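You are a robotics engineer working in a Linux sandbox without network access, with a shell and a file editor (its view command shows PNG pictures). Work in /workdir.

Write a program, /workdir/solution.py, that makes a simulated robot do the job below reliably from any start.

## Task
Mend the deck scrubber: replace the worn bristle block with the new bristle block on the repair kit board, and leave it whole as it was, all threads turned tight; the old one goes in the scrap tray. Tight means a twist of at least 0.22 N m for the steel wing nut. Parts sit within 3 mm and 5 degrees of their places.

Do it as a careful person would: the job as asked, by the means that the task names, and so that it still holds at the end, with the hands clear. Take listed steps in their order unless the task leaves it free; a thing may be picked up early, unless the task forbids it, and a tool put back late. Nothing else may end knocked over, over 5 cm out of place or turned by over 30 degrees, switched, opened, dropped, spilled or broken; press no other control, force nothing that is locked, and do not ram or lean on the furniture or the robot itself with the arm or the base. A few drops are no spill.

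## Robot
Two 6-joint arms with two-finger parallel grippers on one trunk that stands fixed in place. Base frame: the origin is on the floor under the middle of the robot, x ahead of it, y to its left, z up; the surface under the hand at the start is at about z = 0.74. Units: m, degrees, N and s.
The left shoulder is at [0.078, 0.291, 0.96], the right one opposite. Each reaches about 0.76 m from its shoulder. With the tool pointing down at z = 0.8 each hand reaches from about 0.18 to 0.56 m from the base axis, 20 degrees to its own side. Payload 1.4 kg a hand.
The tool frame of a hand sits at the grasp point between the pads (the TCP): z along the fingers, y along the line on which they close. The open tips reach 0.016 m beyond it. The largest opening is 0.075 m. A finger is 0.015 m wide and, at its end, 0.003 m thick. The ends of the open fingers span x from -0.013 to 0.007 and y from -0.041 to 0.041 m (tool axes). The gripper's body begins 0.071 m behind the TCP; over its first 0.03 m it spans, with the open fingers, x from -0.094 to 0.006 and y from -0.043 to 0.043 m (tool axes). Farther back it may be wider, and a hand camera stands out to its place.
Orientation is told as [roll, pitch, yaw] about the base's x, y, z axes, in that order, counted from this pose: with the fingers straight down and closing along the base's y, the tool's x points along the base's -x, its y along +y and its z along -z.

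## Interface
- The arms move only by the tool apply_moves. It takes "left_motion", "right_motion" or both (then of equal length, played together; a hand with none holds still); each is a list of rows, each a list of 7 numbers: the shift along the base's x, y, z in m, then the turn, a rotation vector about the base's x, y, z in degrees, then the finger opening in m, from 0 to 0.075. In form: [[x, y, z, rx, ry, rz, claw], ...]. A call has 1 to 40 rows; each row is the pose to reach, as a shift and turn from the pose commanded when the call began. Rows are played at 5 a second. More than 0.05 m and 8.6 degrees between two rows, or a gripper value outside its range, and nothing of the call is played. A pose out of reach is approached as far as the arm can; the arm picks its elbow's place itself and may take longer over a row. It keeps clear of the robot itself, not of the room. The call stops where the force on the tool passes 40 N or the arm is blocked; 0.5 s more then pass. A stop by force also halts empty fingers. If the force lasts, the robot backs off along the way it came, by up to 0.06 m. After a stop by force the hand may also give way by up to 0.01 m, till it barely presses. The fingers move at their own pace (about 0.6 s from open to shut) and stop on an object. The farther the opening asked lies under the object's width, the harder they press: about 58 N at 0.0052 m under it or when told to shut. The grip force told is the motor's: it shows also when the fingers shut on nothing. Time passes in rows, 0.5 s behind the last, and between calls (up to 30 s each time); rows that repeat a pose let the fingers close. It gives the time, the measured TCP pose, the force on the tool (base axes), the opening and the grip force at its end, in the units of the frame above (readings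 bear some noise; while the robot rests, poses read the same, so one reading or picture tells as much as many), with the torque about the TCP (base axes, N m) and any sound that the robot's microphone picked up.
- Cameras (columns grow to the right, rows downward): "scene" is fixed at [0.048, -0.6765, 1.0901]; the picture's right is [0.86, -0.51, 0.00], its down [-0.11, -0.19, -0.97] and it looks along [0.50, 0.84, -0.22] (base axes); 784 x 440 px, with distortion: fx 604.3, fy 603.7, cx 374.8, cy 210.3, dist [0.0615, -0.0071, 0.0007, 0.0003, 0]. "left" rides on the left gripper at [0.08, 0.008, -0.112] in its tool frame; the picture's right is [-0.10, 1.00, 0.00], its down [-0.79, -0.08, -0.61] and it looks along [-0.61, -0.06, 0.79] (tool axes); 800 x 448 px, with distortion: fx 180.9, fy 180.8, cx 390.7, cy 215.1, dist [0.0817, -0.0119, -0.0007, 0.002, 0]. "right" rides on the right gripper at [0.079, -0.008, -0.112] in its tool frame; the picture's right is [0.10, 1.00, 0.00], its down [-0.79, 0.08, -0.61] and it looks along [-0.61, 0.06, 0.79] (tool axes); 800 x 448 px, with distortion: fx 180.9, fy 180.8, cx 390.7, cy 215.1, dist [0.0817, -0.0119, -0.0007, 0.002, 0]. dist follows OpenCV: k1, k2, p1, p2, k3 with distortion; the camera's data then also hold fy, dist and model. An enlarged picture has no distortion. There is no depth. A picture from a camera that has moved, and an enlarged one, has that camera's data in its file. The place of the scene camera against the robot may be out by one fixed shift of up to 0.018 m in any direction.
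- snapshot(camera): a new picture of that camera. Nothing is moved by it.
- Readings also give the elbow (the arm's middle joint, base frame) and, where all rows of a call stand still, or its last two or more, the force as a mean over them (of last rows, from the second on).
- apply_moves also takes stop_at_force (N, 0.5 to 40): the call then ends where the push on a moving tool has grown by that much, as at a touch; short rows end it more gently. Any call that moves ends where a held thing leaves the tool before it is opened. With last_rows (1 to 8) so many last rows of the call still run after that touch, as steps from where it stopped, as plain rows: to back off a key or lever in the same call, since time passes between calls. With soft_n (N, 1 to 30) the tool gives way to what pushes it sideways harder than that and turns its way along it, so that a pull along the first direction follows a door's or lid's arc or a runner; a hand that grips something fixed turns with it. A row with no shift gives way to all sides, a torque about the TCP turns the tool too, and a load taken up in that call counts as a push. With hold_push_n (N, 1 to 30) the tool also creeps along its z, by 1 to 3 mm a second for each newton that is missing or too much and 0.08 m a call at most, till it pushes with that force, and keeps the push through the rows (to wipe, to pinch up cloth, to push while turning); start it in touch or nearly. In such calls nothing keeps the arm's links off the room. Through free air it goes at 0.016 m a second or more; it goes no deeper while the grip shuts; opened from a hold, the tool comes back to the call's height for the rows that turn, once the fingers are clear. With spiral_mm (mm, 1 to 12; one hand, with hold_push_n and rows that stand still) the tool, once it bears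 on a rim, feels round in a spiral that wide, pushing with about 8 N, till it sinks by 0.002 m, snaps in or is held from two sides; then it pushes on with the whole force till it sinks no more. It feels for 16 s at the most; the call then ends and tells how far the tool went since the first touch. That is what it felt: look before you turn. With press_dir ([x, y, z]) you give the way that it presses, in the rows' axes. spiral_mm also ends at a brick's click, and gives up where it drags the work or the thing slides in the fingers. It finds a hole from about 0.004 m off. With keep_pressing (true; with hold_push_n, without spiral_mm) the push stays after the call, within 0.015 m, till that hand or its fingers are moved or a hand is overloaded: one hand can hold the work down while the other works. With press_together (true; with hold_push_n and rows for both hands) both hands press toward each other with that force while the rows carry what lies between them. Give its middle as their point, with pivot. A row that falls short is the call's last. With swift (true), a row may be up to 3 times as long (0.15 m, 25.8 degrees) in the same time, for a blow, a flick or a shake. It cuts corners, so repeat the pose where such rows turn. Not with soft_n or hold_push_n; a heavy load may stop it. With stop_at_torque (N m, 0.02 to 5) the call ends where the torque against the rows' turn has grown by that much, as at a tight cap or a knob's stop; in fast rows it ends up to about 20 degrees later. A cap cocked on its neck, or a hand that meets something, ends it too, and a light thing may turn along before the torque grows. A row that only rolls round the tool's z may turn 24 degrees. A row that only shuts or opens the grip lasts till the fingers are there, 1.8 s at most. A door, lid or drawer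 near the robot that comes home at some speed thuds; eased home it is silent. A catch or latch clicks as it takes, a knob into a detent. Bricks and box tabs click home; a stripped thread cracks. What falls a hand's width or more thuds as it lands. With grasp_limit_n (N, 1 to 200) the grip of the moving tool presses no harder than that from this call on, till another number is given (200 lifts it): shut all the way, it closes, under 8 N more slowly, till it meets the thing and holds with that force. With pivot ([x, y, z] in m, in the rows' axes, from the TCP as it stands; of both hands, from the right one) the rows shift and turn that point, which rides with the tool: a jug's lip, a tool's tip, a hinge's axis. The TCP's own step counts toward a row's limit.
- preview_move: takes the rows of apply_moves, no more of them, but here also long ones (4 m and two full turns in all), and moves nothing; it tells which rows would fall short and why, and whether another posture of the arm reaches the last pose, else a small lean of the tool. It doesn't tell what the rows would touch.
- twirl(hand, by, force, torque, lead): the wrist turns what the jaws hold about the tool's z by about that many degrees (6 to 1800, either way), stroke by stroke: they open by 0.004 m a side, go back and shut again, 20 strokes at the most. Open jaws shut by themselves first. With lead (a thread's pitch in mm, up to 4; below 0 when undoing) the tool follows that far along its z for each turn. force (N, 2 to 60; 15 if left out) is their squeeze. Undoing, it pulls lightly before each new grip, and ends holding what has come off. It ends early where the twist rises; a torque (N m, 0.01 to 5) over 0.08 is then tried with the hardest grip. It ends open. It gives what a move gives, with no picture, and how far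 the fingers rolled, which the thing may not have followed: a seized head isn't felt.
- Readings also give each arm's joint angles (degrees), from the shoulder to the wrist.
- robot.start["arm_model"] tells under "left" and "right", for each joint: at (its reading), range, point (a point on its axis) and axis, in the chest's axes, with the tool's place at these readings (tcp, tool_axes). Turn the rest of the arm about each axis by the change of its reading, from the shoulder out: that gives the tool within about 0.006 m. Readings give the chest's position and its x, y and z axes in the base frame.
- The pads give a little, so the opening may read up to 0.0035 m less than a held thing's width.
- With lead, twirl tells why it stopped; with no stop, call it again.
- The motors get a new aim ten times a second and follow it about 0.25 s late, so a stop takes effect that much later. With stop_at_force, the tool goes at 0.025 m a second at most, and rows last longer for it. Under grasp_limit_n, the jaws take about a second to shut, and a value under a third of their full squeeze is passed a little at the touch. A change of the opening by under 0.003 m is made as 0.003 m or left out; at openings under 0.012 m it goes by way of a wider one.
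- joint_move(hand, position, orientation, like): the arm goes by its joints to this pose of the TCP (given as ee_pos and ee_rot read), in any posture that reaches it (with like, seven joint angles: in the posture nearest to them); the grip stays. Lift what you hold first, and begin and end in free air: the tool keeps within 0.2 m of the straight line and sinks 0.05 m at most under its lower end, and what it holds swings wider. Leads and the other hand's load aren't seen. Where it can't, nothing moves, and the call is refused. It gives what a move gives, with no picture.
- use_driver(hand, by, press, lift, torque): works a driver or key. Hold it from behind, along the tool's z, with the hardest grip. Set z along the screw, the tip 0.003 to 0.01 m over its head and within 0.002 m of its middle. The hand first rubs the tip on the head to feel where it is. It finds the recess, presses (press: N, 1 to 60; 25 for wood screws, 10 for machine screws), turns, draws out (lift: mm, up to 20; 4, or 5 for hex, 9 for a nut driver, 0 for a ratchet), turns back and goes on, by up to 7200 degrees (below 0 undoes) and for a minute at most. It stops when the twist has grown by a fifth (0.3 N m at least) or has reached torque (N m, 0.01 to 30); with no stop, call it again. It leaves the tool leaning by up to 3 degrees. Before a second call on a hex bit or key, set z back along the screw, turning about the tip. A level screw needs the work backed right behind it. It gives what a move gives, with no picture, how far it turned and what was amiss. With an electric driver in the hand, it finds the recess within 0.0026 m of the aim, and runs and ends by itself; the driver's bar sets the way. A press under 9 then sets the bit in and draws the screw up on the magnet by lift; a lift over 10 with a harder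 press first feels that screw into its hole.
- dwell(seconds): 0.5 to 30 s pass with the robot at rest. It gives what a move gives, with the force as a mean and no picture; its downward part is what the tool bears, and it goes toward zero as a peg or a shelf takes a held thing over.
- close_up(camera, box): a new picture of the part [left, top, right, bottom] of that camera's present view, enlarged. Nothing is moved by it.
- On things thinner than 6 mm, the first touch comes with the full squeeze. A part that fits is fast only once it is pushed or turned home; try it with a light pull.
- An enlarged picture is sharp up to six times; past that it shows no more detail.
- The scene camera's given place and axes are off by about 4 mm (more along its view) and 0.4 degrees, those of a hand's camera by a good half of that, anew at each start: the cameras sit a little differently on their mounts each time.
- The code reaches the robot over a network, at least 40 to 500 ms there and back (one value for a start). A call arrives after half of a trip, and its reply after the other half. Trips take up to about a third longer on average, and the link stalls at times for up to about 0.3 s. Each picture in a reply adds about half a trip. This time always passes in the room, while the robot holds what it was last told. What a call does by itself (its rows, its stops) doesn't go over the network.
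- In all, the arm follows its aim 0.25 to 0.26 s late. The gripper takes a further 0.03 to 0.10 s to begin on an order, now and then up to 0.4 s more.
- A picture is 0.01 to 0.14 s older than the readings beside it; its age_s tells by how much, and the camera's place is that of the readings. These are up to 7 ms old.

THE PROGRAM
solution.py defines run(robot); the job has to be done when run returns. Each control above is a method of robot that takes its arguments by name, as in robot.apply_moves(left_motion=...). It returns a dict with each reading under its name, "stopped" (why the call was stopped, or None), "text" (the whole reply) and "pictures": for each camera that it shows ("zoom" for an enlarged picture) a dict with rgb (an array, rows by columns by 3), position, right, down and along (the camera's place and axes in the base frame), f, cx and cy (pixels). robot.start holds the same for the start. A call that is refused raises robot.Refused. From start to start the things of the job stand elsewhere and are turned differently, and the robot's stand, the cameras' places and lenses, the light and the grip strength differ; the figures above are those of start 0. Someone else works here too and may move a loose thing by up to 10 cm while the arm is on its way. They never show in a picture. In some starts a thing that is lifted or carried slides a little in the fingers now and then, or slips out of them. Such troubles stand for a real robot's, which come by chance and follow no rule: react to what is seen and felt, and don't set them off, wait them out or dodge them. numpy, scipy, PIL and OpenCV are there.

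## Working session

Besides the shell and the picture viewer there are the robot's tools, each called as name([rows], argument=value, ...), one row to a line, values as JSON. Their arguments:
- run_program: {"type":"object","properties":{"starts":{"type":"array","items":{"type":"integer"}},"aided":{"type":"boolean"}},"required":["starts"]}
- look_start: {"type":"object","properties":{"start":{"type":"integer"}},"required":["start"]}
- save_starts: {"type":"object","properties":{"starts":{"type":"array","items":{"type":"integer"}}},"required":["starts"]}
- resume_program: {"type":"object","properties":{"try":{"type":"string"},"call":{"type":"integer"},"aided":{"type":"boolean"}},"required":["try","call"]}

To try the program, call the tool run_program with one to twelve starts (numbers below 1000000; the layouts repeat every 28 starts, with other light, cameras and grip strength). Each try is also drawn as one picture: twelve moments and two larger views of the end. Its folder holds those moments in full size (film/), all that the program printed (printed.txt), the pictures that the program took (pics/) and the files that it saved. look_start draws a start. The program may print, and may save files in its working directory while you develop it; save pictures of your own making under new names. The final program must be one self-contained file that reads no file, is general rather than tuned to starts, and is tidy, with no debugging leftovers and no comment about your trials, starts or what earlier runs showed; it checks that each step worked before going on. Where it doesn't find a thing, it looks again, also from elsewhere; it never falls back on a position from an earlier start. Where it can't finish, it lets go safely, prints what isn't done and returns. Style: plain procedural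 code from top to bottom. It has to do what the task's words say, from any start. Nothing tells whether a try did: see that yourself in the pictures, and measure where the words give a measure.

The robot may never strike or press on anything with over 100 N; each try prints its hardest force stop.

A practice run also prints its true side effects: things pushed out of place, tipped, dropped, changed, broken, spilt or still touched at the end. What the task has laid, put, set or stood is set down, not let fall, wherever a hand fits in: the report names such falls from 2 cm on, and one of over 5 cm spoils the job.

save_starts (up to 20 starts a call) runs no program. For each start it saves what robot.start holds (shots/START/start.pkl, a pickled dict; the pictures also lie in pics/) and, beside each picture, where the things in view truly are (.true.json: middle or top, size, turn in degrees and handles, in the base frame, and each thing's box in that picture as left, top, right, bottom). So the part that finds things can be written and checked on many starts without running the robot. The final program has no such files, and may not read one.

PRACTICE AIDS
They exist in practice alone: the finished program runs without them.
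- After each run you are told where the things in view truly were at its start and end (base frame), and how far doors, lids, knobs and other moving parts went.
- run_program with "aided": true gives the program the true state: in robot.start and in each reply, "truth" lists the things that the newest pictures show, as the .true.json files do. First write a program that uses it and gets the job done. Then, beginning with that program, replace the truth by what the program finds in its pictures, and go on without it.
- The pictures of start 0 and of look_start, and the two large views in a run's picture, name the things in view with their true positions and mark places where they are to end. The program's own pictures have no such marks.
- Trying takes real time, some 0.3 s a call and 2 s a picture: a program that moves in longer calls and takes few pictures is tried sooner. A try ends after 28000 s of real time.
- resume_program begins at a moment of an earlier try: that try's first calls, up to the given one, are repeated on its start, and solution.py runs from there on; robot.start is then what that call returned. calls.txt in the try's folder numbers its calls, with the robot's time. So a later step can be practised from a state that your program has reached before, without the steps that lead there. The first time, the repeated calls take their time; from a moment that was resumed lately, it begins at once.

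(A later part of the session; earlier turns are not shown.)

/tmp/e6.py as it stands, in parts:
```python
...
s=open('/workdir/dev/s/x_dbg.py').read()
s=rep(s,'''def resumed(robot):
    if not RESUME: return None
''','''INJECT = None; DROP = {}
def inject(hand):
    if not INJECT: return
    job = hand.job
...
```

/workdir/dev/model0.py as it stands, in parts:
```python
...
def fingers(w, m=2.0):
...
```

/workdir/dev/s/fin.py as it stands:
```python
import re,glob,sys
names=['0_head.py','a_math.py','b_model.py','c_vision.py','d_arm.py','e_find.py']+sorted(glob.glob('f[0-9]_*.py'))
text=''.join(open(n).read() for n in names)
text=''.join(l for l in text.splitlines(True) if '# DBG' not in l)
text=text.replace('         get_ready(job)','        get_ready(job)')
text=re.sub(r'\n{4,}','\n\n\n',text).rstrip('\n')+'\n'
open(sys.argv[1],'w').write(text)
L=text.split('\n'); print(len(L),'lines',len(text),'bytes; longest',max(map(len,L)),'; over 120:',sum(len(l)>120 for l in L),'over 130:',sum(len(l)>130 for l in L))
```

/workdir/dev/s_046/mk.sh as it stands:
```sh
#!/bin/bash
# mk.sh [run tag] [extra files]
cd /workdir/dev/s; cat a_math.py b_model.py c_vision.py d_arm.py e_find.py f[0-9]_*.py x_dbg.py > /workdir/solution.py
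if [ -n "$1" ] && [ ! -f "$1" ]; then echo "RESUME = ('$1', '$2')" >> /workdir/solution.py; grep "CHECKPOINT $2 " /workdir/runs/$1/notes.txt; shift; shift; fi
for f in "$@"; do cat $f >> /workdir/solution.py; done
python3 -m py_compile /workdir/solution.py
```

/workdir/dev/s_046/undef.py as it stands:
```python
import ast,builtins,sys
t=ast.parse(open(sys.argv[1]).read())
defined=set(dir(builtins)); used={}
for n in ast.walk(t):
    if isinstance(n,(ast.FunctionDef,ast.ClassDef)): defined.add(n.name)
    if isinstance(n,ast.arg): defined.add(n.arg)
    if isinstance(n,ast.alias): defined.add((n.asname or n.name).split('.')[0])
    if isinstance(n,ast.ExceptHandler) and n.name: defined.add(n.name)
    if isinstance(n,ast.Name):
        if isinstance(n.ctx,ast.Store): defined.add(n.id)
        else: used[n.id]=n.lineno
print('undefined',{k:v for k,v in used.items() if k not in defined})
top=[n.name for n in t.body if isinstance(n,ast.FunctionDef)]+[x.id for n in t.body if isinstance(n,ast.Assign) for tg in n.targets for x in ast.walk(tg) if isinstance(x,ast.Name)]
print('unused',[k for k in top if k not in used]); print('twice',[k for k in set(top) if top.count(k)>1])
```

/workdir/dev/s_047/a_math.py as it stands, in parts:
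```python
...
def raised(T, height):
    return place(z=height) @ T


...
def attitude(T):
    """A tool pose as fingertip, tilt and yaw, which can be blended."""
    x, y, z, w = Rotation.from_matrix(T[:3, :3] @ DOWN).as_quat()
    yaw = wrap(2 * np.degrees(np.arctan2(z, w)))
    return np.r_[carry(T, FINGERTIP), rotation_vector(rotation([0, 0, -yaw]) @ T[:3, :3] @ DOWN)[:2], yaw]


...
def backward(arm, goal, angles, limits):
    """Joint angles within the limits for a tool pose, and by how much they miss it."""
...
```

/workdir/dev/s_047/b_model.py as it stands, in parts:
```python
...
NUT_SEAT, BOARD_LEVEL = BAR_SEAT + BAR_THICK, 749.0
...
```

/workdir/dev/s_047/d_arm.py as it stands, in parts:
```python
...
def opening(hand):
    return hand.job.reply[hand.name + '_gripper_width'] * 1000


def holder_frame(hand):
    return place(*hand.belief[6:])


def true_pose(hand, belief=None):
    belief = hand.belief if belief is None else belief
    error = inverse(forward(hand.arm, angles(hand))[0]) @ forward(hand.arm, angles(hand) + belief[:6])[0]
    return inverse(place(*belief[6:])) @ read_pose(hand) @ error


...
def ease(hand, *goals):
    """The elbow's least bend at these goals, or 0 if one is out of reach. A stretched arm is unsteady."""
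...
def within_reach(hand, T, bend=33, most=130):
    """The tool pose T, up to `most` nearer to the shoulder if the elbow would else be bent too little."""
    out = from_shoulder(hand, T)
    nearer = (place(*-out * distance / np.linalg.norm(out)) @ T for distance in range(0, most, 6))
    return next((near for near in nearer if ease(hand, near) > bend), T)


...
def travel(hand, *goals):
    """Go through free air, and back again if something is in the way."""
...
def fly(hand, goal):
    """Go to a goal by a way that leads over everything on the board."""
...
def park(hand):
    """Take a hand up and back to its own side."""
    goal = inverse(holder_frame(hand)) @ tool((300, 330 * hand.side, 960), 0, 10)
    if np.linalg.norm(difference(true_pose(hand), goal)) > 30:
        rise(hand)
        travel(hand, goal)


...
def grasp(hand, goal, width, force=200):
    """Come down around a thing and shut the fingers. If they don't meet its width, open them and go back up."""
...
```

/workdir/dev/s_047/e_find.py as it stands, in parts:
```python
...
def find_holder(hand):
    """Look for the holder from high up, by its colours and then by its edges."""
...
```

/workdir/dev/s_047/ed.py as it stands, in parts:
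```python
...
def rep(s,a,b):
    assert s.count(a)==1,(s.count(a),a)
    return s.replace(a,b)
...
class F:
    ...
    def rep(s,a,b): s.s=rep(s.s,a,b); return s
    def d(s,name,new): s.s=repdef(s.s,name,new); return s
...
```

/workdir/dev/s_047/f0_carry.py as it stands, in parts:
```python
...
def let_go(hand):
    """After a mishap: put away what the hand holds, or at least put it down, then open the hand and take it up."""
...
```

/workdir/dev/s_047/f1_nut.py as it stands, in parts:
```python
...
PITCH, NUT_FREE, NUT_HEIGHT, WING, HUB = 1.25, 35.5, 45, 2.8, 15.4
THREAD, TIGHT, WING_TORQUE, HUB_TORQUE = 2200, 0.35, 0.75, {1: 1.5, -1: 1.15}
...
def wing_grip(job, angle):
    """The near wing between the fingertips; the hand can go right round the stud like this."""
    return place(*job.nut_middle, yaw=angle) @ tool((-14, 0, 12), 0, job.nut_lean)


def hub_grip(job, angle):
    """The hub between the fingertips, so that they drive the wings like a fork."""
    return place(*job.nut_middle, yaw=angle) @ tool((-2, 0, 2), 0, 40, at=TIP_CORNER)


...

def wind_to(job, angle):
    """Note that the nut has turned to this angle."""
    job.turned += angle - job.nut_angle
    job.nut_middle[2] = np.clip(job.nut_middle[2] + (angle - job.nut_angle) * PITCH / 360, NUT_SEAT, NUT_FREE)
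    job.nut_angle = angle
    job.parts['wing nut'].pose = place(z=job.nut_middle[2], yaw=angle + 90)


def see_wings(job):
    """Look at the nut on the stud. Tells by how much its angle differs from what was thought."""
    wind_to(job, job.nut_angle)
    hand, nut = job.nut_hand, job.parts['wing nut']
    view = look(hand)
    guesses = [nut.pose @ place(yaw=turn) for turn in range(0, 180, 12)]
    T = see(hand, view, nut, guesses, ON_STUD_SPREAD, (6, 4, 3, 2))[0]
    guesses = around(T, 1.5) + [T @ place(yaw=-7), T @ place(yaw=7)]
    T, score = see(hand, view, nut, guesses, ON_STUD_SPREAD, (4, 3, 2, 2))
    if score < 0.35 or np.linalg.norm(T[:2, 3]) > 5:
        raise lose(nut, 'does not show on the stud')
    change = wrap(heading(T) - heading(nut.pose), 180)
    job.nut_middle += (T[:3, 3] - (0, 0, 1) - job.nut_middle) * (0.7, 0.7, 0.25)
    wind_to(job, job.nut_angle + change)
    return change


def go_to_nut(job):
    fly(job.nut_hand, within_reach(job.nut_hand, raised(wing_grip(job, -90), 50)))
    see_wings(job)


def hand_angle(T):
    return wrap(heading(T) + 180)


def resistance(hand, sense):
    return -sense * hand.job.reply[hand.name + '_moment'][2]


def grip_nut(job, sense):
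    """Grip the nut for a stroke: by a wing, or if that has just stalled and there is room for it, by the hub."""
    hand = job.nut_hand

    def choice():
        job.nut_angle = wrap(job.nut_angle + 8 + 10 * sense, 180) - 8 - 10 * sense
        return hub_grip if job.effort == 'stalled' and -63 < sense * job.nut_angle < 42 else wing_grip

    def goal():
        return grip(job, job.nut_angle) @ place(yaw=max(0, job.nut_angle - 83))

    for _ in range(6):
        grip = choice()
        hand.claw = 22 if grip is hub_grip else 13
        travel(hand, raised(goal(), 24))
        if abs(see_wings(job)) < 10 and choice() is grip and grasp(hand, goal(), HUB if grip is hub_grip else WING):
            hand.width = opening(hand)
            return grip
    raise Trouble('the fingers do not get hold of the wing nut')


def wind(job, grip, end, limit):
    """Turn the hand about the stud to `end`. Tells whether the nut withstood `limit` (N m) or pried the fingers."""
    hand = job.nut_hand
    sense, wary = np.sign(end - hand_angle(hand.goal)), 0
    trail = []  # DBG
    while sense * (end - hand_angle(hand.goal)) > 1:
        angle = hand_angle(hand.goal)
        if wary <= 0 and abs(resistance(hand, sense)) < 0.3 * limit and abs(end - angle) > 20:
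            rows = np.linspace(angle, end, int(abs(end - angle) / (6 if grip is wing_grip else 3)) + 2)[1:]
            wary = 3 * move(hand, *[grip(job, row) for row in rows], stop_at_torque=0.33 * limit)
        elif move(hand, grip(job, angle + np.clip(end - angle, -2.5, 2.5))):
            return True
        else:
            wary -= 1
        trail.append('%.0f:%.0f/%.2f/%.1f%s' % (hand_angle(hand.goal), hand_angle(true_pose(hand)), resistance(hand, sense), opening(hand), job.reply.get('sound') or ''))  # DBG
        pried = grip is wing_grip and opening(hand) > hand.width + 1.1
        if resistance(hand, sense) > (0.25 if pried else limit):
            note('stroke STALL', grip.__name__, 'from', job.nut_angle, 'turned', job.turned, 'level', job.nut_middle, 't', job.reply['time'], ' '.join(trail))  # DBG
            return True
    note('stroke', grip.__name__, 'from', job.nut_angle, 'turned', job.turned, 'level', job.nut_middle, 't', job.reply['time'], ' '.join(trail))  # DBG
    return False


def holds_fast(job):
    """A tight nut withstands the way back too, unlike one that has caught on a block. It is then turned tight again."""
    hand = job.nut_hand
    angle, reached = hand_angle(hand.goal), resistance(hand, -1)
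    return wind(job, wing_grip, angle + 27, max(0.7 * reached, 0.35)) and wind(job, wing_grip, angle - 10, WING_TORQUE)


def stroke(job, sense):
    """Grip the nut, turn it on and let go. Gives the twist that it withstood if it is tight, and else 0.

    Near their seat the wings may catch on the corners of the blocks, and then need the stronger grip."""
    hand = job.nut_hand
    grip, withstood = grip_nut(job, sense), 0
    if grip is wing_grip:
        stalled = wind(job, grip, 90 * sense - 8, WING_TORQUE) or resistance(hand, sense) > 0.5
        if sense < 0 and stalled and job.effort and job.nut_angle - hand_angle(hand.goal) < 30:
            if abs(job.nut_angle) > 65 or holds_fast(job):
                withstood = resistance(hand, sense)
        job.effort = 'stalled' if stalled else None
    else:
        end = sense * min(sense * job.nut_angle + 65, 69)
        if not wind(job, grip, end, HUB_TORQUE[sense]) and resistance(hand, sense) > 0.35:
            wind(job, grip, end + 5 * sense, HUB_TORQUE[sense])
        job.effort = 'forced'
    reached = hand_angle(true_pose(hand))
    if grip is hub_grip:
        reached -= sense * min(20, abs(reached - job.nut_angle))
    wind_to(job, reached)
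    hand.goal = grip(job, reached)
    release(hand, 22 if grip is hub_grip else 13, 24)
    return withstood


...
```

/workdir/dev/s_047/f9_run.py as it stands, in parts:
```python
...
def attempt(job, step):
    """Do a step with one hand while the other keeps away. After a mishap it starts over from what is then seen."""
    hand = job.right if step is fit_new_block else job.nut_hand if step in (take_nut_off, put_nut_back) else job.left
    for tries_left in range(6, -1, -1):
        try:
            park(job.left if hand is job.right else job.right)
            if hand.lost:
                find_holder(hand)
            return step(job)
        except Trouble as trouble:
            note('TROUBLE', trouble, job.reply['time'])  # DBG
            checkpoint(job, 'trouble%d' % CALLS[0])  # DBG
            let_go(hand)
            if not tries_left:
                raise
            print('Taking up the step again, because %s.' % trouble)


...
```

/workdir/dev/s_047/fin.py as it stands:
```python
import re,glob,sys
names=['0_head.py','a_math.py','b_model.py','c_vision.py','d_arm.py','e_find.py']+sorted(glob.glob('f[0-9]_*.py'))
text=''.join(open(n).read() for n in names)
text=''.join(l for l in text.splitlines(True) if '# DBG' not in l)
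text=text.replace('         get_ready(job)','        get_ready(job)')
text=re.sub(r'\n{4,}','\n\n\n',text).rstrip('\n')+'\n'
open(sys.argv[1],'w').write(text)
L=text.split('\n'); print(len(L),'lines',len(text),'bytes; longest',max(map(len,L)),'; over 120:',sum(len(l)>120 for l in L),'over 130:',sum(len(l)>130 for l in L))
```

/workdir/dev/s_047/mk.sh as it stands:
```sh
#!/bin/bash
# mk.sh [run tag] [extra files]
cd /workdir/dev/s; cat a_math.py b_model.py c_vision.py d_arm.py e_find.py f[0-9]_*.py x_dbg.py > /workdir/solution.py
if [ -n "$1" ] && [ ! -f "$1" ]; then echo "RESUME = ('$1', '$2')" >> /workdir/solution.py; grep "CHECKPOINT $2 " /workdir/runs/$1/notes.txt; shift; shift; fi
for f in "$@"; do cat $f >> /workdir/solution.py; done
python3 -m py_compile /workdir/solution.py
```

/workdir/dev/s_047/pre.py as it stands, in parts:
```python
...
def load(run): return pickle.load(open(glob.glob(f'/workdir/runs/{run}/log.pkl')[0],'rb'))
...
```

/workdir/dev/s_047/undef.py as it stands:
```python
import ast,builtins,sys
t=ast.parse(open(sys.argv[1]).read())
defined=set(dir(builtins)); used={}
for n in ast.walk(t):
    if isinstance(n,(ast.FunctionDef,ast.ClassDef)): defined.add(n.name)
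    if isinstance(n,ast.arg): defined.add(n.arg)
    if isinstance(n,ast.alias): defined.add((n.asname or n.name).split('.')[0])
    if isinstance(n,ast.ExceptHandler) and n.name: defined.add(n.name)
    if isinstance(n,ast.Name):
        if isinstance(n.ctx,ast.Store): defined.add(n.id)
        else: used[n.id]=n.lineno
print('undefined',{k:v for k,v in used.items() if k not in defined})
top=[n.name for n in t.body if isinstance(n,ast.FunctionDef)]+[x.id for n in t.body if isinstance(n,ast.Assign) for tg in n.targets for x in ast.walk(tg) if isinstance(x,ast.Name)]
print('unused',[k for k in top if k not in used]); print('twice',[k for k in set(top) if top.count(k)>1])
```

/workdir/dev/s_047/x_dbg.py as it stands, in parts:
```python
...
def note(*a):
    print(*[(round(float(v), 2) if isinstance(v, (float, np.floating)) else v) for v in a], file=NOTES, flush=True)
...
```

```bash
cd /workdir/dev/s; cat > t20.py <<'E'
exec(open('/workdir/dev/s/pre.py').read())
for run in ('048_start50030','048_start50024','048_start50025','048_start50028','048_start50020'):
    f=sorted(glob.glob(f'/workdir/runs/{run}/cp_unscrew.pkl')+glob.glob(f'/workdir/runs/{run}/cp_trouble75.pkl'))[0]
    job,_=pickle.load(open(f,'rb')); job.nut_middle=np.array([0,0,NUT_SEAT])
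    for hand in job.hands:
        print(run,hand.name,hand.belief)
        out=[]
        for a in (-80,-69,-47,-25,0,37,60,69,80):
            wanted=holder_frame(hand)@hub_grip(job,a)
            seed = np.r_[hand.arm.rest[:5], np.clip(hand.side * attitude(wanted)[5] + 30, -100, 100)]
            j,miss=backward(hand.arm,wanted,seed,hand.arm.limits+[-10,10]); j=j-hand.belief[:6]
            out.append('%d: e%2.0f p%2.0f r%3.0f%s'%(a,j[2],j[3],j[5],'!' if miss>.5 else ' '))
        print('   hub ','|'.join(out))
        print('   ease hub',[round(ease(hand,hub_grip(job,a))) for a in (-80,-69,-47,-25,0,37,60,69,80)],' wing',[round(ease(hand,raised(wing_grip(job,a),12))) for a in (-98,-45,0,45,78)])
E
python3 t20.py; cat e_find.py
```

```text
048_start50030 left [  0.    -0.03   0.24  -3.86   0.51   1.56 492.09  48.83 746.31   0.21]
   hub  -80: e90 p24 r-52 |-69: e97 p14 r-39 |-47: e105 p 2 r-17 |-25: e107 p-0 r  3 |0: e101 p 9 r 27 |37: e75 p46 r 71 |60: e42 p81 r101 |69: e21 p98 r112!|80: e28 p93 r124!
   ease hub [90, 97, 105, 107, 101, 75, 42, 0, 0]  wing [51, 51, 51, 51, 50]
048_start50030 right [  0.     0.49   0.18   3.88   1.88   0.71 465.79  40.35 746.35  -2.86]
   hub  -80: e 7 p94 r127!|-69: e 8 p94 r125!|-47: e16 p85 r100!|-25: e60 p45 r 72 |0: e84 p15 r 41 |37: e97 p-4 r  5 |60: e95 p-1 r-16 |69: e93 p 3 r-25 |80: e87 p10 r-36 
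   ease hub [0, 0, 0, 60, 84, 97, 95, 93, 87]  wing [0, 0, 0, 0, 0]
048_start50024 left [  0.     0.64  -0.95   7.47  -1.06  -5.19 458.81  45.4  753.56   0.44]
   hub  -80: e101 p 8 r-42 |-69: e107 p-1 r-30 |-47: e114 p-12 r -8 |-25: e115 p-13 r 13 |0: e109 p-3 r 37 |37: e83 p34 r 82 |60: e56 p66 r111 |69: e42 p80 r122 |80: e21 p91 r133!
   ease hub [101, 107, 114, 115, 109, 83, 56, 0, 0]  wing [66, 67, 67, 66, 66]
048_start50024 right [  0.    -0.1   -0.07   1.23   0.99  -0.55 471.01  44.1  747.79   0.02]
   hub  -80: e14 p90 r129!|-69: e15 p90 r122!|-47: e21 p83 r 98!|-25: e61 p45 r 69 |0: e84 p16 r 39 |37: e95 p 0 r  3 |60: e93 p 4 r-18 |69: e89 p 9 r-27 |80: e84 p16 r-38 
   ease hub [0, 0, 0, 61, 84, 95, 93, 89, 84]  wing [0, 0, 0, 0, 0]
048_start50025 left [  0.    -0.07  -0.03  -1.7   -1.74   0.67 448.27  13.21 750.35  44.44]
   hub  -80: e112 p-4 r  0 |-69: e111 p-3 r 10 |-47: e105 p 7 r 32 |-25: e91 p27 r 57 |0: e67 p59 r 90 |37: e30 p92 r127!|60: e31 p91 r127!|69: e31 p91 r127!|80: e33 p94 r127!
   ease hub [112, 111, 105, 91, 67, 0, 0, 0, 0]  wing [61, 61, 61, 0, 0]
048_start50025 right [  0.     1.    -0.18   2.96  -0.87   2.26 425.39  17.47 746.55  45.65]
   hub  -80: e73 p47 r 81 |-69: e84 p32 r 67 |-47: e100 p 9 r 40 |-25: e109 p-5 r 17 |0: e112 p-9 r -7 |37: e101 p 8 r-44 |60: e84 p33 r-72 |69: e75 p44 r-83 |80: e62 p60 r-98 
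   ease hub [73, 84, 100, 109, 112, 101, 84, 75, 62]  wing [60, 61, 61, 61, 60]
048_start50028 left [  0.     0.51   0.25   1.48  -1.78  -0.35 427.62   5.63 748.47  41.39]
   hub  -80: e115 p-9 r  0 |-69: e114 p-8 r 11 |-47: e108 p 2 r 32 |-25: e96 p21 r 58 |0: e73 p53 r 90 |37: e-2 p97 r128!|60: e-4 p97 r128!|69: e-5 p97 r128!|80: e-3 p97 r128!
   ease hub [115, 114, 108, 96, 73, 0, 0, 0, 0]  wing [67, 67, 67, 0, 0]
048_start50028 right [  0.     0.75   0.42   4.6    2.3   -3.03 421.81  13.58 747.48  45.18]
   hub  -80: e74 p45 r 87 |-69: e85 p30 r 73 |-47: e101 p 7 r 46 |-25: e110 p-7 r 23 |0: e113 p-11 r -1 |37: e102 p 5 r-38 |60: e86 p30 r-66 |69: e77 p41 r-78 |80: e64 p57 r-92 
   ease hub [74, 85, 101, 110, 113, 102, 86, 77, 64]  wing [63, 63, 63, 63, 63]
048_start50020 left [  0.     0.04   0.59   2.06   3.59   1.09 466.14  68.32 746.44   1.22]
   hub  -80: e101 p14 r-51 |-69: e107 p 4 r-39 |-47: e114 p-8 r-16 |-25: e116 p-10 r  4 |0: e110 p-1 r 29 |37: e86 p35 r 73 |60: e61 p66 r103 |69: e49 p78 r113 |80: e25 p96 r125!
   ease hub [101, 107, 114, 116, 110, 86, 61, 49, 0]  wing [68, 69, 69, 68, 68]
048_start50020 right [  0.     0.14   0.01   2.05   2.14  -0.41 467.35  43.01 747.32   1.3 ]
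   hub  -80: e11 p96 r128!|-69: e12 p96 r122!|-47: e28 p78 r 96!|-25: e64 p42 r 68 |0: e86 p14 r 38 |37: e97 p-1 r  2 |60: e93 p 3 r-19 |69: e90 p 8 r-28 |80: e84 p16 r-40 
   ease hub [0, 0, 0, 64, 86, 97, 93, 90, 84]  wing [0, 0, 0, 0, 0]
# ---------------------------------------------------------------- looking

def new_part(job, name, shape, T, fixed=False):
    """A thing on the board with its pose in the holder's frame; a fixed one sits in the holder and helps to find it."""
    job.parts[name] = SimpleNamespace(name=name, shape=shape, pose=T, fixed=fixed, lost=False)
    return job.parts[name]


def known_parts(job, *without):
    return [part for part in job.parts.values() if not part.lost and all(part is not other for other in without)]


def lose(part, what):
    part.lost, part.fixed = True, False
    return Trouble('the %s %s' % (part.name, what))


def picture(hand, box):
    view = dict(ask(hand.job, 'close_up', camera=hand.name, box=box)['pictures']['zoom'])
    mount = inverse(camera_pose(view)) @ read_pose(hand) if hand.mount is None else hand.mount
    view['frame'] = mount @ inverse(true_pose(hand))
    return view


def calibrate(hand):
    """Find the open fingertips against the bare table, which tells how the camera sits on its mount."""
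    for y in (190, 100, 280):
        travel(hand, tool((410, y * hand.side, 945), 0, 25))
        view = picture(hand, TIP_VIEW)
        guesses = [guess for distance in (4, 8) for guess in around(view['frame'] @ true_pose(hand), distance)]
        mount, score = best_fit(view, finger_shape(opening(hand)), guesses, [],
                                (40, 24, 14, 8, 5, 3, 2), (4, 4, 4, 0.1, 0.1, 0.1))
        note('mount', hand.name, untwist(inverse(view['frame'] @ true_pose(hand)) @ mount), score)  # DBG
        if score > 0.24:
            hand.mount = mount
            return
    raise Trouble('the %s camera does not show its fingers' % hand.name)


def hand_screens(hand, without=None):
    """What rides with the hand and hides the view."""
    load = [(hand.load.shape, hand.mount @ hand.held)] if hand.load and hand.load is not without else []
    return [(finger_shape(opening(hand), 1.5), hand.mount)] + load


def screens(hand, view, without):
    """Everything known that may hide a part from this hand's camera."""
    parts = known_parts(hand.job, without, hand.load)
    return [(part.shape, view['frame'] @ part.pose) for part in parts] + hand_screens(hand, without)


def assembly(job):
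    return [body for part in job.parts.values() if part.fixed for body in transformed(part.shape, part.pose)]


def register(hand, view, frame, far):
    """Fit the holder and all that sits in it; from far off first along with the board, on which it has some play."""
    fixed, fingers = assembly(hand.job), hand_screens(hand)
    loose = [(part.shape, part.pose) for part in known_parts(hand.job, hand.load) if not part.fixed]
    if far:
        on_board = [(shape, T) for shape, T in loose if shape is not BOARD]
        frame = fit(view, fixed + BOARD, frame, fingers, (20, 12, 7), riders=on_board)[0]
    return fit(view, fixed, frame, fingers, (5, 3, 2, 2) if far else (7, 5, 3, 2, 2), riders=loose)


def frame_guesses(hand, view):
    yield from around(view['frame'], 5) + around(view['frame'], 11)[1:]
    yield view['frame'] @ search(view, assembly(hand.job), place(), hand_screens(hand), 40, 4, range(-6, 7, 3))[0]


def align(hand, view):
    """Bring the view and the hand's belief into line with the holder, if enough of it shows. False if that fails."""
    if len(outline(view, assembly(hand.job), view['frame'], hand_screens(hand))[0]) < 240:
        note('look skipped', len(outline(view, assembly(hand.job), view['frame'], hand_screens(hand))[0])); record(hand, view)  # DBG
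        return True
    fits = [register(hand, view, view['frame'], False)]
    for guess in frame_guesses(hand, view):
        fits.append(register(hand, view, guess, True))
        frame, score, count = max(fits, key=lambda found: found[1] * (found[2] > 180))
        if len(fits) >= 3 and score > 0.47:
            break
    note('look', hand.name, difference(true_pose(hand), inverse(frame) @ hand.mount), np.array([f[1] for f in fits]), count)  # DBG
    view['score'] = score  # DBG
    if score > 0.4 and count > 180:
        view['frame'] = frame
        learn(hand, inverse(frame) @ hand.mount)
    record(hand, view)  # DBG
    return view['frame'] is frame


def look(hand, box=WORK_VIEW):
    """A picture of the holder from where the hand is; a second one if the arm was not yet at rest."""
    for _ in range(2):
        view = picture(hand, box)
        if align(hand, view):
            return view
        hand.job.reply = ask(hand.job, 'dwell', seconds=1)
    hand.lost = True
    raise Trouble('the %s hand has lost sight of the holder' % hand.name)


def worn_slot(view):
    """The slot that shows no bright new bristles, if just one of them does."""
    points = [[(x, slot + y, 52) for x in range(25, 66, 10) for y in (-8, 0, 8)] for slot in SLOTS]
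    brass = lookup(tint(view, 'gold'), project(view, carry(view['frame'], points))).mean(1)
    note('brass', brass)  # DBG
    return SLOTS[brass.argmin()] if brass.min() < 0.2 and np.sort(brass)[1] > 0.4 else None


def find_holder(hand):
    """Look for the holder from high up, by its colours and then by its edges."""
    job = hand.job
    for x, y in ((420, 45), (440, 110), (380, 0), (440, 200), (330, 160)):
        with suppress(Trouble):
            travel(hand, inverse(holder_frame(hand)) @ tool((x, y * hand.side, 958), 0, 15))
        view, fingers = picture(hand, WIDE_VIEW), hand_screens(hand)
        T = inverse(holder_frame(hand)) @ place(x + 30, 0, BOARD_LEVEL)
        for reach, step, turns in ((200, 10, range(-90, 91, 6)), (15, 3, range(-8, 9, 2))):
            T, merit = search(view, assembly(job), T, fingers, reach, step, turns)
        T = holder_frame(hand) @ T
        note('holder', hand.name, T[:3, 3], heading(T), merit)  # DBG
        hand.belief[6:] = *T[:3, 3], heading(T)
        hand.doubt[6:, 6:] += np.diag(np.square([20, 20, 5, 4]))
        view['frame'] = hand.mount @ inverse(true_pose(hand))
        ends = carry(view['frame'], [(x, y, BAR_SEAT) for x in (0, 70) for y in (-PIN_Y, PIN_Y)])
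        if merit > 0.1 and in_picture(view, ends).all() and align(hand, view) and (job.slot or worn_slot(view)):
            hand.lost = False
            return view
    raise Trouble('the scrubber is nowhere to be seen')


def see(hand, view, part, guesses, spread, reaches=(10, 6, 3, 2)):
    """Fit a part to a view. Gives its pose and the score of the fit."""
    guesses = [view['frame'] @ guess for guess in guesses]
    T, score = best_fit(view, part.shape, guesses, screens(hand, view, part), reaches, spread)
    T = inverse(view['frame']) @ T
    note('see', part.name, untwist(T), score)  # DBG
    record(hand, view, part.name, {part.name: T}, score)  # DBG
    return T, score


# ---------------------------------------------------------------- finding loose things

def heights(job, part, points):
    """How high the other things reach under these points."""
    far = 1e6
    scene = [(other.shape, raised(other.pose, -far)) for other in known_parts(job, part)]
    return np.maximum(far * (1 - trace(scene, np.c_[points[:, :2], np.full(len(points), -far)])[0]), TABLE_TOP)


def resting(job, part, T):
    """The pose in which a part comes to lie when it is let down at T: with its middle as low as its base allows."""
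    base = lattice(*part.shape[0].points.max(0)[:2] * 0.88, 3)
    floor = heights(job, part, carry(level(T, 0), base))
    height, along, across = linprog([1, 0, 0], -np.c_[np.ones(len(base)), base[:, :2]], -floor, bounds=(None, None)).x
    return level(T, height) @ pose(rotation(np.degrees(np.arctan([across, -along, 0]))))


def views_of(hand, part):
    """Pictures from above of the place where a part was, and then of the places beside it; each with its place."""
    x, y = from_shoulder(hand, part.pose)
    there = place(*part.pose[:2, 3], 0, np.degrees(np.arctan2(y, x)))
    for x, y in ((0, 0), (-30, 70), (-30, -70), (70, 0), (-80, 0)):
        fly(hand, within_reach(hand, there @ tool((x - 20, y, 125 if part.shape is NUT else 155), 0, 15)))
        view = picture(hand, WIDE_VIEW)
        align(hand, view)
        yield view, there @ place(x, y)


def turn_step(part):
    return 1600 / np.ptp(part.shape[0].points, axis=0).max()


def nearby(hand, view, part, T, flips=(0,)):
    """Where a part's colours fit best close to T, and the merit of that."""
    hiding, turns = screens(hand, view, part), np.arange(-4, 5) * 0.3 * turn_step(part)
    fits = [search(view, part.shape, T @ place(yaw=flip), hiding, 22, 2, turns) for flip in flips]
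    return max(fits, key=lambda found: found[1])


def by_colour(hand, view, part, there):
    """Poses in which a coloured part may lie."""
    turns = np.arange(0, 360, turn_step(part))
    T = search(view, part.shape, raised(there, 8), screens(hand, view, part), 150, 8, turns)[0]
    found = [nearby(hand, view, part, level(T, height), (0, 180)) for height in (0, 12, 25)]
    note('   merits', np.array([merit for _, merit in found]))  # DBG
    return [resting(hand.job, part, guess) for T, merit in found if merit > 0.2 for guess in around(T, 3)]


def by_edges(hand, view, part, there):
    """Poses in which a small steel part may lie."""
    shifts, found = lattice(60, 60, 1.5), []
    shifts[:, 2] = heights(hand.job, part, there[:3, 3] + shifts)
    shifts = shifts[shifts[:, 2] < NUT_SEAT + 1]
    for turn in range(0, 180, 12):
        T = place(*there[:3, 3], turn)
        merits = edge_merits(view, part.shape, T, shifts)
        found.append((merits.max(), place(*shifts[merits.argmax()]) @ T))
    note('   merits', np.array([merit for merit, _ in found]))  # DBG
    return [T for _, T in sorted(found, key=lambda entry: -entry[0])[:8]]


def find(hand, part, means, least, *seats):
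    """Look for a part that is not where it was thought to be; it may also sit in one of these seats."""
    for view, there in views_of(hand, part):
        guesses = [part.pose, *seats, *means(hand, view, part, there)]
        T, score = see(hand, view, part, guesses, (4, 4, 0.5, 1, 1, 4), (8, 5, 3, 2))
        if score > least:
            part.pose, part.lost = T, False
            return
    raise Trouble('the %s is nowhere to be seen' % part.name)
```

```bash
cd /workdir/dev/s; cat ed.py; cat f2_bar.py | head -130; grep -n "claw" f3_blocks.py
```

```text
import re
def rep(s,a,b):
    assert s.count(a)==1,(s.count(a),a)
    return s.replace(a,b)
def repdef(s,name,new):
    m=re.search(r'^def %s\(.*?(?=^def |^# ---|^[A-Z][A-Z_, ]* = |\Z)'%name,s,re.S|re.M); assert m,name
    return s[:m.start()]+(new.strip('\n')+'\n\n\n' if new else '')+s[m.end():]
class F:
    def __init__(s,name): s.n=name; s.s=open('/workdir/dev/s/'+name).read()
    def rep(s,a,b): s.s=rep(s.s,a,b); return s
    def d(s,name,new): s.s=repdef(s.s,name,new); return s
    def __enter__(s): return s
    def __exit__(s,t,*a):
        if t is None: open('/workdir/dev/s/'+s.n,'w').write(s.s.rstrip('\n')+'\n\n\n')
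# ---------------------------------------------------------------- the clamp bar
# In its place the blocks leave room for the fingers only at its ends, and it is too heavy to be carried by one end.
# So its left end is raised over the stud and swung out about the right pin; there it can be taken by its middle.
# A stance is the bar's swing and pitch about that pin, and the lean of the fingers, between which the bar pivots.

BAR_MIDDLE, BAR_WIDTH, BAR_HEIGHT, BAR_SPREAD = tool((0, 0, 3.5), -90, 15), 21.5, 41, (5, 5, 5, 4, 8, 4)
END_PINCH, PAD = (0, 118, 7), (0.5, 0, 13.5)
SWING, OVER_STUD, RESTING, SLANTED, UPRIGHT = 20, 13, -3.5, 38, 20


def swung(swing, pitch):
    return place(0, -PIN_Y, BAR_SEAT, swing) @ pose(rotation([pitch, 0, 0])) @ place(0, PIN_Y)


def hanging(swing):
    """The bar with one end on the right pin and the other on the board, rolled off the edge of the holder."""
    return swung(swing, RESTING) @ pose(rotation([0, -12, 0]))


def propped(job, swing):
    """The bar with one end on the right pin, lying on whatever is in its way."""
    points = lattice(10, 90, 3) + (0, 32, 0)
    floor = heights(job, job.parts['clamp bar'], carry(swung(swing, 0), points))
    return swung(swing, np.degrees(np.arctan((floor - BAR_SEAT) / (points[:, 1] + PIN_Y))).max())


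def end_grip(lean):
    return tool(END_PINCH, -90, lean, at=PAD)


def stance_of(bar):
    along = bar.pose[:3, 1]
    swing = np.degrees(np.arctan2(-along[0], along[1]))
    return np.array([swing, np.degrees(np.arcsin(along[2])), SLANTED if swing < 12 else UPRIGHT])


def unrolled(bar):
    swing, pitch, _ = stance_of(bar)
    return place(*bar.pose[:3, 3], swing) @ pose(rotation([pitch, 0, 0]))


def on_pin(bar):
    x, y, z = carry(bar.pose, (0, -PIN_Y, 0))
    return np.hypot(x, y + PIN_Y) < 6 and z < 29.5


def in_place(bar):
    ends = [(0, -PIN_Y, 0), (0, PIN_Y, 0)]
    return (np.abs(carry(bar.pose, ends) - carry(swung(0, 0), ends)) < (6, 8, 11)).all()


def note_bar(bar, T):
    bar.pose, bar.lost = T @ place(yaw=180 * (T[1, 1] < 0)), False
    bar.fixed = in_place(bar)
    if bar.fixed:
        bar.pose = swung(0, 0)


def shows_bar(hand, view):
    """Fit the bar to a view. A picture tells its height poorly, so poses in which it is held up are preferred."""
    job, bar = hand.job, hand.job.parts['clamp bar']
    T, score = see(hand, view, bar, around(bar.pose, 5), BAR_SPREAD, (14, 8, 5, 3, 2))
    afar, merit = see(hand, view, bar, [T] + by_colour(hand, view, bar, level(T, 0)), BAR_SPREAD, (24, 14, 8, 5, 3, 2))
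    if merit > score + 0.04:
        T, score = afar, merit
    if score < 0.55 or T[2, 2] < 0.85 or T[2, 3] < TABLE_TOP - 4:
        return False
    note_bar(bar, T)
    if not bar.fixed:
        swing, sight = stance_of(bar)[0], T[:3, 3] - inverse(view['frame'])[:3, 3]
        seats = [hanging(swing), propped(job, swing)]
        seats += [resting(job, bar, place(*sight * farther) @ bar.pose) for farther in (0, 0.04, 0.08)]
        fits = [see(hand, view, bar, around(seat, 1.5), (3, 3, 1, 1, 2, 2), (5, 3, 2)) for seat in seats]
        note_bar(bar, max(fits + [(T, score - 0.05)], key=lambda found: found[1])[0])
    return True


def see_bar(job, height=70):
    hand, bar = job.left, job.parts['clamp bar']
    bar.fixed = False
    fly(hand, within_reach(hand, raised(unrolled(bar) @ BAR_MIDDLE, height)))
    if not shows_bar(hand, look(hand)):
        raise lose(bar, 'is not where it was')


def find_bar(job):
    hand, bar = job.left, job.parts['clamp bar']
    hand.claw = 35
    if bar.lost and not any(shows_bar(hand, view) for view, _ in views_of(hand, bar)):
        raise Trouble('the clamp bar is nowhere to be seen')


def take_bar_end(job):
    """Take the bar's end so lightly that its other end stays down. Gives the stance in which it was taken."""
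    hand, bar = job.left, job.parts['clamp bar']
    stance = stance_of(bar)
    goal, hand.claw = unrolled(bar) @ end_grip(stance[2]), 33
    fly(hand, raised(goal, 60))
    look(hand)
    for depth in (0, 0, 0) if bar.fixed else 11 * abs(bar.pose[2, 0]) + np.array([1, 4, 7]):
        fly(hand, raised(goal, 24 - depth))
        look(hand)
        if grasp(hand, raised(goal, -depth), BAR_WIDTH + 1, 22):
            show(hand, 'bar end %s' % untwist(bar.pose))  # DBG
            take(hand, bar, end_grip(stance[2]), WORK_VIEW, BAR_SPREAD)
            return stance
    raise Trouble('the fingers do not get hold of the clamp bar')


def guide_bar(job, first, last, step):
    """Lead the held end of the bar about the right pin, from one stance to another."""
    hand = job.left
    slide = np.linalg.norm(carry(true_pose(hand), PAD) - (0, -PIN_Y, BAR_SEAT)) - END_PINCH[1] - PIN_Y
    stances = np.linspace(first, last, 2 if first is last else 5)[1:]
    hand.held = inverse(end_grip(last[2]))
    inject(hand, 'bar end')  # DBG
    goals = [swung(swing, pitch) @ place(y=np.clip(slide, -3, 2)) @ end_grip(lean) for swing, pitch, lean in stances]
    stopped = move(hand, *goals, step=step, turn=3)
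    show(hand, 'guide %s %.1f' % (np.array(last), slide))  # DBG
    if stopped or np.linalg.norm(shortfall(hand)[:2]) > 10:
        raise Trouble('the clamp bar does not swing freely')


def hold_bar_at(job, stance):
    look(job.left)
    for _ in range(2):
        guide_bar(job, stance, stance, 4)
        correct(job.left, 0.45)


36:    grip, hand.claw = block_grip(0, easiest({lean: slot_ease(job, hand, lean) for lean in LEANS})), 41
77:def claw_for(yaw):
84:    fingers = corners(finger_shape(claw_for(yaw)))
118:    grip, hand.claw = block_grip(yaw, lean), claw_for(yaw)
```

```bash
cd /workdir/dev/s; cat > /tmp/e1.py <<'E'
exec(open('/workdir/dev/s/ed.py').read())
with F('e_find.py') as f:
    f.rep('''def see(hand, view, part, guesses, spread''', '''def take_turn(hand):
    """Get the other hand out of the way, and make sure that this one knows where the holder stands."""
    park(hand.job.left if hand is hand.job.right else hand.job.right)
    if hand.lost:
        find_holder(hand)


def see(hand, view, part, guesses, spread''')
with F('f9_run.py') as f:
    f.rep('''            park(job.left if hand is job.right else job.right)
            if hand.lost:
                find_holder(hand)
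''','''            take_turn(hand)
''')
    f.rep('''            let_go(hand)
''','''            for each in job.hands:
                let_go(each)
''')
with F('f1_nut.py') as f:
    f.rep('''def wind_to(job, angle):''','''def hub_end(job, sense):
    return sense * min(sense * job.nut_angle + 65, 69)


def hand_for(job, grip, sense):
    """The nut's usual hand, unless the other one is much more at ease through a stroke by the hub."""
    if grip is wing_grip:
        return job.nut_hand
    ends = hub_grip(job, job.nut_angle), hub_grip(job, hub_end(job, sense) + 8 * sense)
    return max(job.hands, key=lambda hand: ease(hand, *ends) + 45 * (hand is job.nut_hand))


def wind_to(job, angle):''')
    f.rep('''def see_wings(job):
    """Look at the nut on the stud. Tells by how much its angle differs from what was thought."""
    wind_to(job, job.nut_angle)
    hand, nut = job.nut_hand, job.parts['wing nut']
''','''def see_wings(hand):
    """Look at the nut on the stud. Tells by how much its angle differs from what was thought."""
    job, nut = hand.job, hand.job.parts['wing nut']
    wind_to(job, job.nut_angle)
''')
    f.d('go_to_nut','''def go_to_nut(hand, grip):
    take_turn(hand)
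    fly(hand, within_reach(hand, raised(grip, 50)))
    see_wings(hand)
''')
    f.rep('''    """Grip the nut for a stroke: by a wing, or if that has just stalled and there is room for it, by the hub."""
    hand = job.nut_hand

''','''    """Grip the nut for a stroke: by a wing, or if that has just stalled and there is room for it, by the hub."""

''')
    f.rep('''        grip = choice()
        hand.claw = 22 if grip is hub_grip else 13
        travel(hand, raised(goal(), 24))
        if abs(see_wings(job)) < 10 and choice() is grip and grasp(hand, goal(), HUB if grip is hub_grip else WING):
            hand.width = opening(hand)
            return grip
''','''        grip = choice()
        hand = hand_for(job, grip, sense)
        hand.claw = 22 if grip is hub_grip else 13
        if np.linalg.norm(true_pose(hand)[:2, 3]) > 160:
            go_to_nut(hand, goal())
            continue
        travel(hand, raised(goal(), 24))
        if abs(see_wings(hand)) < 10 and choice() is grip and grasp(hand, goal(), HUB if grip is hub_grip else WING):
            hand.width = opening(hand)
            return hand, grip
''')
    f.rep('''    for _ in range(6):
        grip = choice()''','''    for _ in range(7):
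        grip = choice()''')
    f.rep('''def wind(job, grip, end, limit):
    """Turn the hand about the stud to `end`. Tells whether the nut withstood `limit` (N m) or pried the fingers."""
    hand = job.nut_hand
    sense, wary = np.sign(end - hand_angle(hand.goal)), 0
''','''def wind(hand, grip, end, limit):
    """Turn the hand about the stud to `end`. Tells whether the nut withstood `limit` (N m) or pried the fingers."""
    job, sense, wary = hand.job, np.sign(end - hand_angle(hand.goal)), 0
''')
    f.d('holds_fast','''def holds_fast(hand):
    """A tight nut withstands the way back too, unlike one that has caught on a block. It is then turned tight again."""
    angle, limit = hand_angle(hand.goal), max(0.7 * resistance(hand, -1), 0.35)
    return wind(hand, wing_grip, angle + 27, limit) and wind(hand, wing_grip, angle - 10, WING_TORQUE)
''')
    f.rep('''    hand = job.nut_hand
    grip, withstood = grip_nut(job, sense), 0
    if grip is wing_grip:
        stalled = wind(job, grip,''','''    (hand, grip), withstood = grip_nut(job, sense), 0
    if grip is wing_grip:
        stalled = wind(hand, grip,''')
    f.rep('holds_fast(job):','holds_fast(hand):')
    f.rep('''        end = sense * min(sense * job.nut_angle + 65, 69)
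        if not wind(job, grip, end, HUB_TORQUE[sense]) and resistance(hand, sense) > 0.35:
            wind(job, grip, end''','''        end = hub_end(job, sense)
        if not wind(hand, grip, end, HUB_TORQUE[sense]) and resistance(hand, sense) > 0.35:
            wind(hand, grip, end''')
    f.s=f.s.replace('    go_to_nut(job)\n','    go_to_nut(job.nut_hand, wing_grip(job, -90))\n')
    f.s=f.s.replace("note('stroke STALL', grip.__name__,","note('stroke STALL', grip.__name__,").replace("' '.join(trail))  # DBG","' '.join(trail), hand.name)  # DBG")
E
python3 /tmp/e1.py; sed -n 15,185p f1_nut.py | grep -v DBG
```

```text
    """The hub between the fingertips, so that they drive the wings like a fork."""
    return place(*job.nut_middle, yaw=angle) @ tool((-2, 0, 2), 0, 40, at=TIP_CORNER)


def choose_nut_hand(job):
    for job.nut_lean in (7, 10, 13, 16):
        for hand in job.hands:
            if ease(hand, *[raised(wing_grip(job, angle), 12) for angle in (-98, -45, 0, 45, 78)]) > 30:
                return hand
    raise Trouble('the wing nut is out of reach')


def hub_end(job, sense):
    return sense * min(sense * job.nut_angle + 65, 69)


def hand_for(job, grip, sense):
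    """The nut's usual hand, unless the other one is much more at ease through a stroke by the hub."""
    if grip is wing_grip:
        return job.nut_hand
    ends = hub_grip(job, job.nut_angle), hub_grip(job, hub_end(job, sense) + 8 * sense)
    return max(job.hands, key=lambda hand: ease(hand, *ends) + 45 * (hand is job.nut_hand))


def wind_to(job, angle):
    """Note that the nut has turned to this angle."""
    job.turned += angle - job.nut_angle
    job.nut_middle[2] = np.clip(job.nut_middle[2] + (angle - job.nut_angle) * PITCH / 360, NUT_SEAT, NUT_FREE)
    job.nut_angle = angle
    job.parts['wing nut'].pose = place(z=job.nut_middle[2], yaw=angle + 90)


def see_wings(hand):
    """Look at the nut on the stud. Tells by how much its angle differs from what was thought."""
    job, nut = hand.job, hand.job.parts['wing nut']
    wind_to(job, job.nut_angle)
    view = look(hand)
    guesses = [nut.pose @ place(yaw=turn) for turn in range(0, 180, 12)]
    T = see(hand, view, nut, guesses, ON_STUD_SPREAD, (6, 4, 3, 2))[0]
    guesses = around(T, 1.5) + [T @ place(yaw=-7), T @ place(yaw=7)]
    T, score = see(hand, view, nut, guesses, ON_STUD_SPREAD, (4, 3, 2, 2))
    if score < 0.35 or np.linalg.norm(T[:2, 3]) > 5:
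        raise lose(nut, 'does not show on the stud')
    change = wrap(heading(T) - heading(nut.pose), 180)
    job.nut_middle += (T[:3, 3] - (0, 0, 1) - job.nut_middle) * (0.7, 0.7, 0.25)
    wind_to(job, job.nut_angle + change)
    return change


def go_to_nut(hand, grip):
    take_turn(hand)
    fly(hand, within_reach(hand, raised(grip, 50)))
    see_wings(hand)


def hand_angle(T):
    return wrap(heading(T) + 180)


def resistance(hand, sense):
    return -sense * hand.job.reply[hand.name + '_moment'][2]


def grip_nut(job, sense):
    """Grip the nut for a stroke: by a wing, or if that has just stalled and there is room for it, by the hub."""

    def choice():
        job.nut_angle = wrap(job.nut_angle + 8 + 10 * sense, 180) - 8 - 10 * sense
        return hub_grip if job.effort == 'stalled' and -63 < sense * job.nut_angle < 42 else wing_grip

    def goal():
        return grip(job, job.nut_angle) @ place(yaw=max(0, job.nut_angle - 83))

    for _ in range(7):
        grip = choice()
        hand = hand_for(job, grip, sense)
        hand.claw = 22 if grip is hub_grip else 13
        if np.linalg.norm(true_pose(hand)[:2, 3]) > 160:
            go_to_nut(hand, goal())
            continue
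        travel(hand, raised(goal(), 24))
        if abs(see_wings(hand)) < 10 and choice() is grip and grasp(hand, goal(), HUB if grip is hub_grip else WING):
            hand.width = opening(hand)
            return hand, grip
    raise Trouble('the fingers do not get hold of the wing nut')


def wind(hand, grip, end, limit):
    """Turn the hand about the stud to `end`. Tells whether the nut withstood `limit` (N m) or pried the fingers."""
    job, sense, wary = hand.job, np.sign(end - hand_angle(hand.goal)), 0
    while sense * (end - hand_angle(hand.goal)) > 1:
        angle = hand_angle(hand.goal)
        if wary <= 0 and abs(resistance(hand, sense)) < 0.3 * limit and abs(end - angle) > 20:
            rows = np.linspace(angle, end, int(abs(end - angle) / (6 if grip is wing_grip else 3)) + 2)[1:]
            wary = 3 * move(hand, *[grip(job, row) for row in rows], stop_at_torque=0.33 * limit)
        elif move(hand, grip(job, angle + np.clip(end - angle, -2.5, 2.5))):
            return True
        else:
            wary -= 1
        pried = grip is wing_grip and opening(hand) > hand.width + 1.1
        if resistance(hand, sense) > (0.25 if pried else limit):
            return True
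    return False


def holds_fast(hand):
    """A tight nut withstands the way back too, unlike one that has caught on a block. It is then turned tight again."""
    angle, limit = hand_angle(hand.goal), max(0.7 * resistance(hand, -1), 0.35)
    return wind(hand, wing_grip, angle + 27, limit) and wind(hand, wing_grip, angle - 10, WING_TORQUE)


def stroke(job, sense):
    """Grip the nut, turn it on and let go. Gives the twist that it withstood if it is tight, and else 0.

    Near their seat the wings may catch on the corners of the blocks, and then need the stronger grip."""
    (hand, grip), withstood = grip_nut(job, sense), 0
    if grip is wing_grip:
        stalled = wind(hand, grip, 90 * sense - 8, WING_TORQUE) or resistance(hand, sense) > 0.5
        if sense < 0 and stalled and job.effort and job.nut_angle - hand_angle(hand.goal) < 30:
            if abs(job.nut_angle) > 65 or holds_fast(hand):
                withstood = resistance(hand, sense)
        job.effort = 'stalled' if stalled else None
    else:
        end = hub_end(job, sense)
        if not wind(hand, grip, end, HUB_TORQUE[sense]) and resistance(hand, sense) > 0.35:
            wind(hand, grip, end + 5 * sense, HUB_TORQUE[sense])
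        job.effort = 'forced'
    reached = hand_angle(true_pose(hand))
    if grip is hub_grip:
        reached -= sense * min(20, abs(reached - job.nut_angle))
    wind_to(job, reached)
    hand.goal = grip(job, reached)
    release(hand, 22 if grip is hub_grip else 13, 24)
    return withstood


def headway(job, complaint):
    """Allow one stroke after another for as long as they get the nut on."""
    turned = []
    while len(turned) < 6 or len(turned) < 30 and abs(turned[-1] - turned[-6]) > 20:
        yield
        turned.append(job.turned)
    raise Trouble(complaint)


def unscrew(job):
    """Turn the nut until its thread has run out and its wings stand along the bar."""
    go_to_nut(job.nut_hand, wing_grip(job, -90))
    for _ in headway(job, 'the wing nut does not come loose'):
        if job.turned > THREAD + 70 and abs(wrap(job.nut_angle - 85, 180)) < 12:
            break
        stroke(job, 1)
    job.turned -= 200


def tighten(job):
    """Turn the nut down until it is tight. If it binds high up on the stud it sits askew, and is turned back first."""
    go_to_nut(job.nut_hand, wing_grip(job, -90))
    for _ in headway(job, 'the wing nut does not get tight'):
        sense = -1
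        if job.effort and job.nut_middle[2] > NUT_SEAT + 4:
            sense, job.effort = 1, None
        withstood = stroke(job, sense)
        if withstood > TIGHT:
            print('The wing nut is tight: it withstands %.2f N m.' % withstood)
            return
```

```bash
cd /workdir/dev/s; ./mk.sh && python3 undef.py /workdir/solution.py; python3 fin.py /tmp/fin.py; python3 undef.py /tmp/fin.py; awk 'length>120' /tmp/fin.py; tail -5 /workdir/solution.py | cut -c1-100; python3 -c "
for l in (22,26,27,25,23,24,2,6,8): print(l,[s for s in range(7000,7028) if s%28==l])"
```

```text
undefined {}
unused ['scene_shot', 'tru']
twice []
1831 lines 77525 bytes; longest 120 ; over 120: 0 over 130: 0
undefined {}
unused []
twice []
def tru(job, name, cam='scene'):
    r = job.robot.snapshot(camera=cam)
    return [(carry(inverse(holder_frame(job.left)), np.array(t['centre']) * 1000), t['yaw'], t.get('


22 [7022]
26 [7026]
27 [7027]
25 [7025]
23 [7023]
24 [7024]
2 [7002]
6 [7006]
8 [7008]
```

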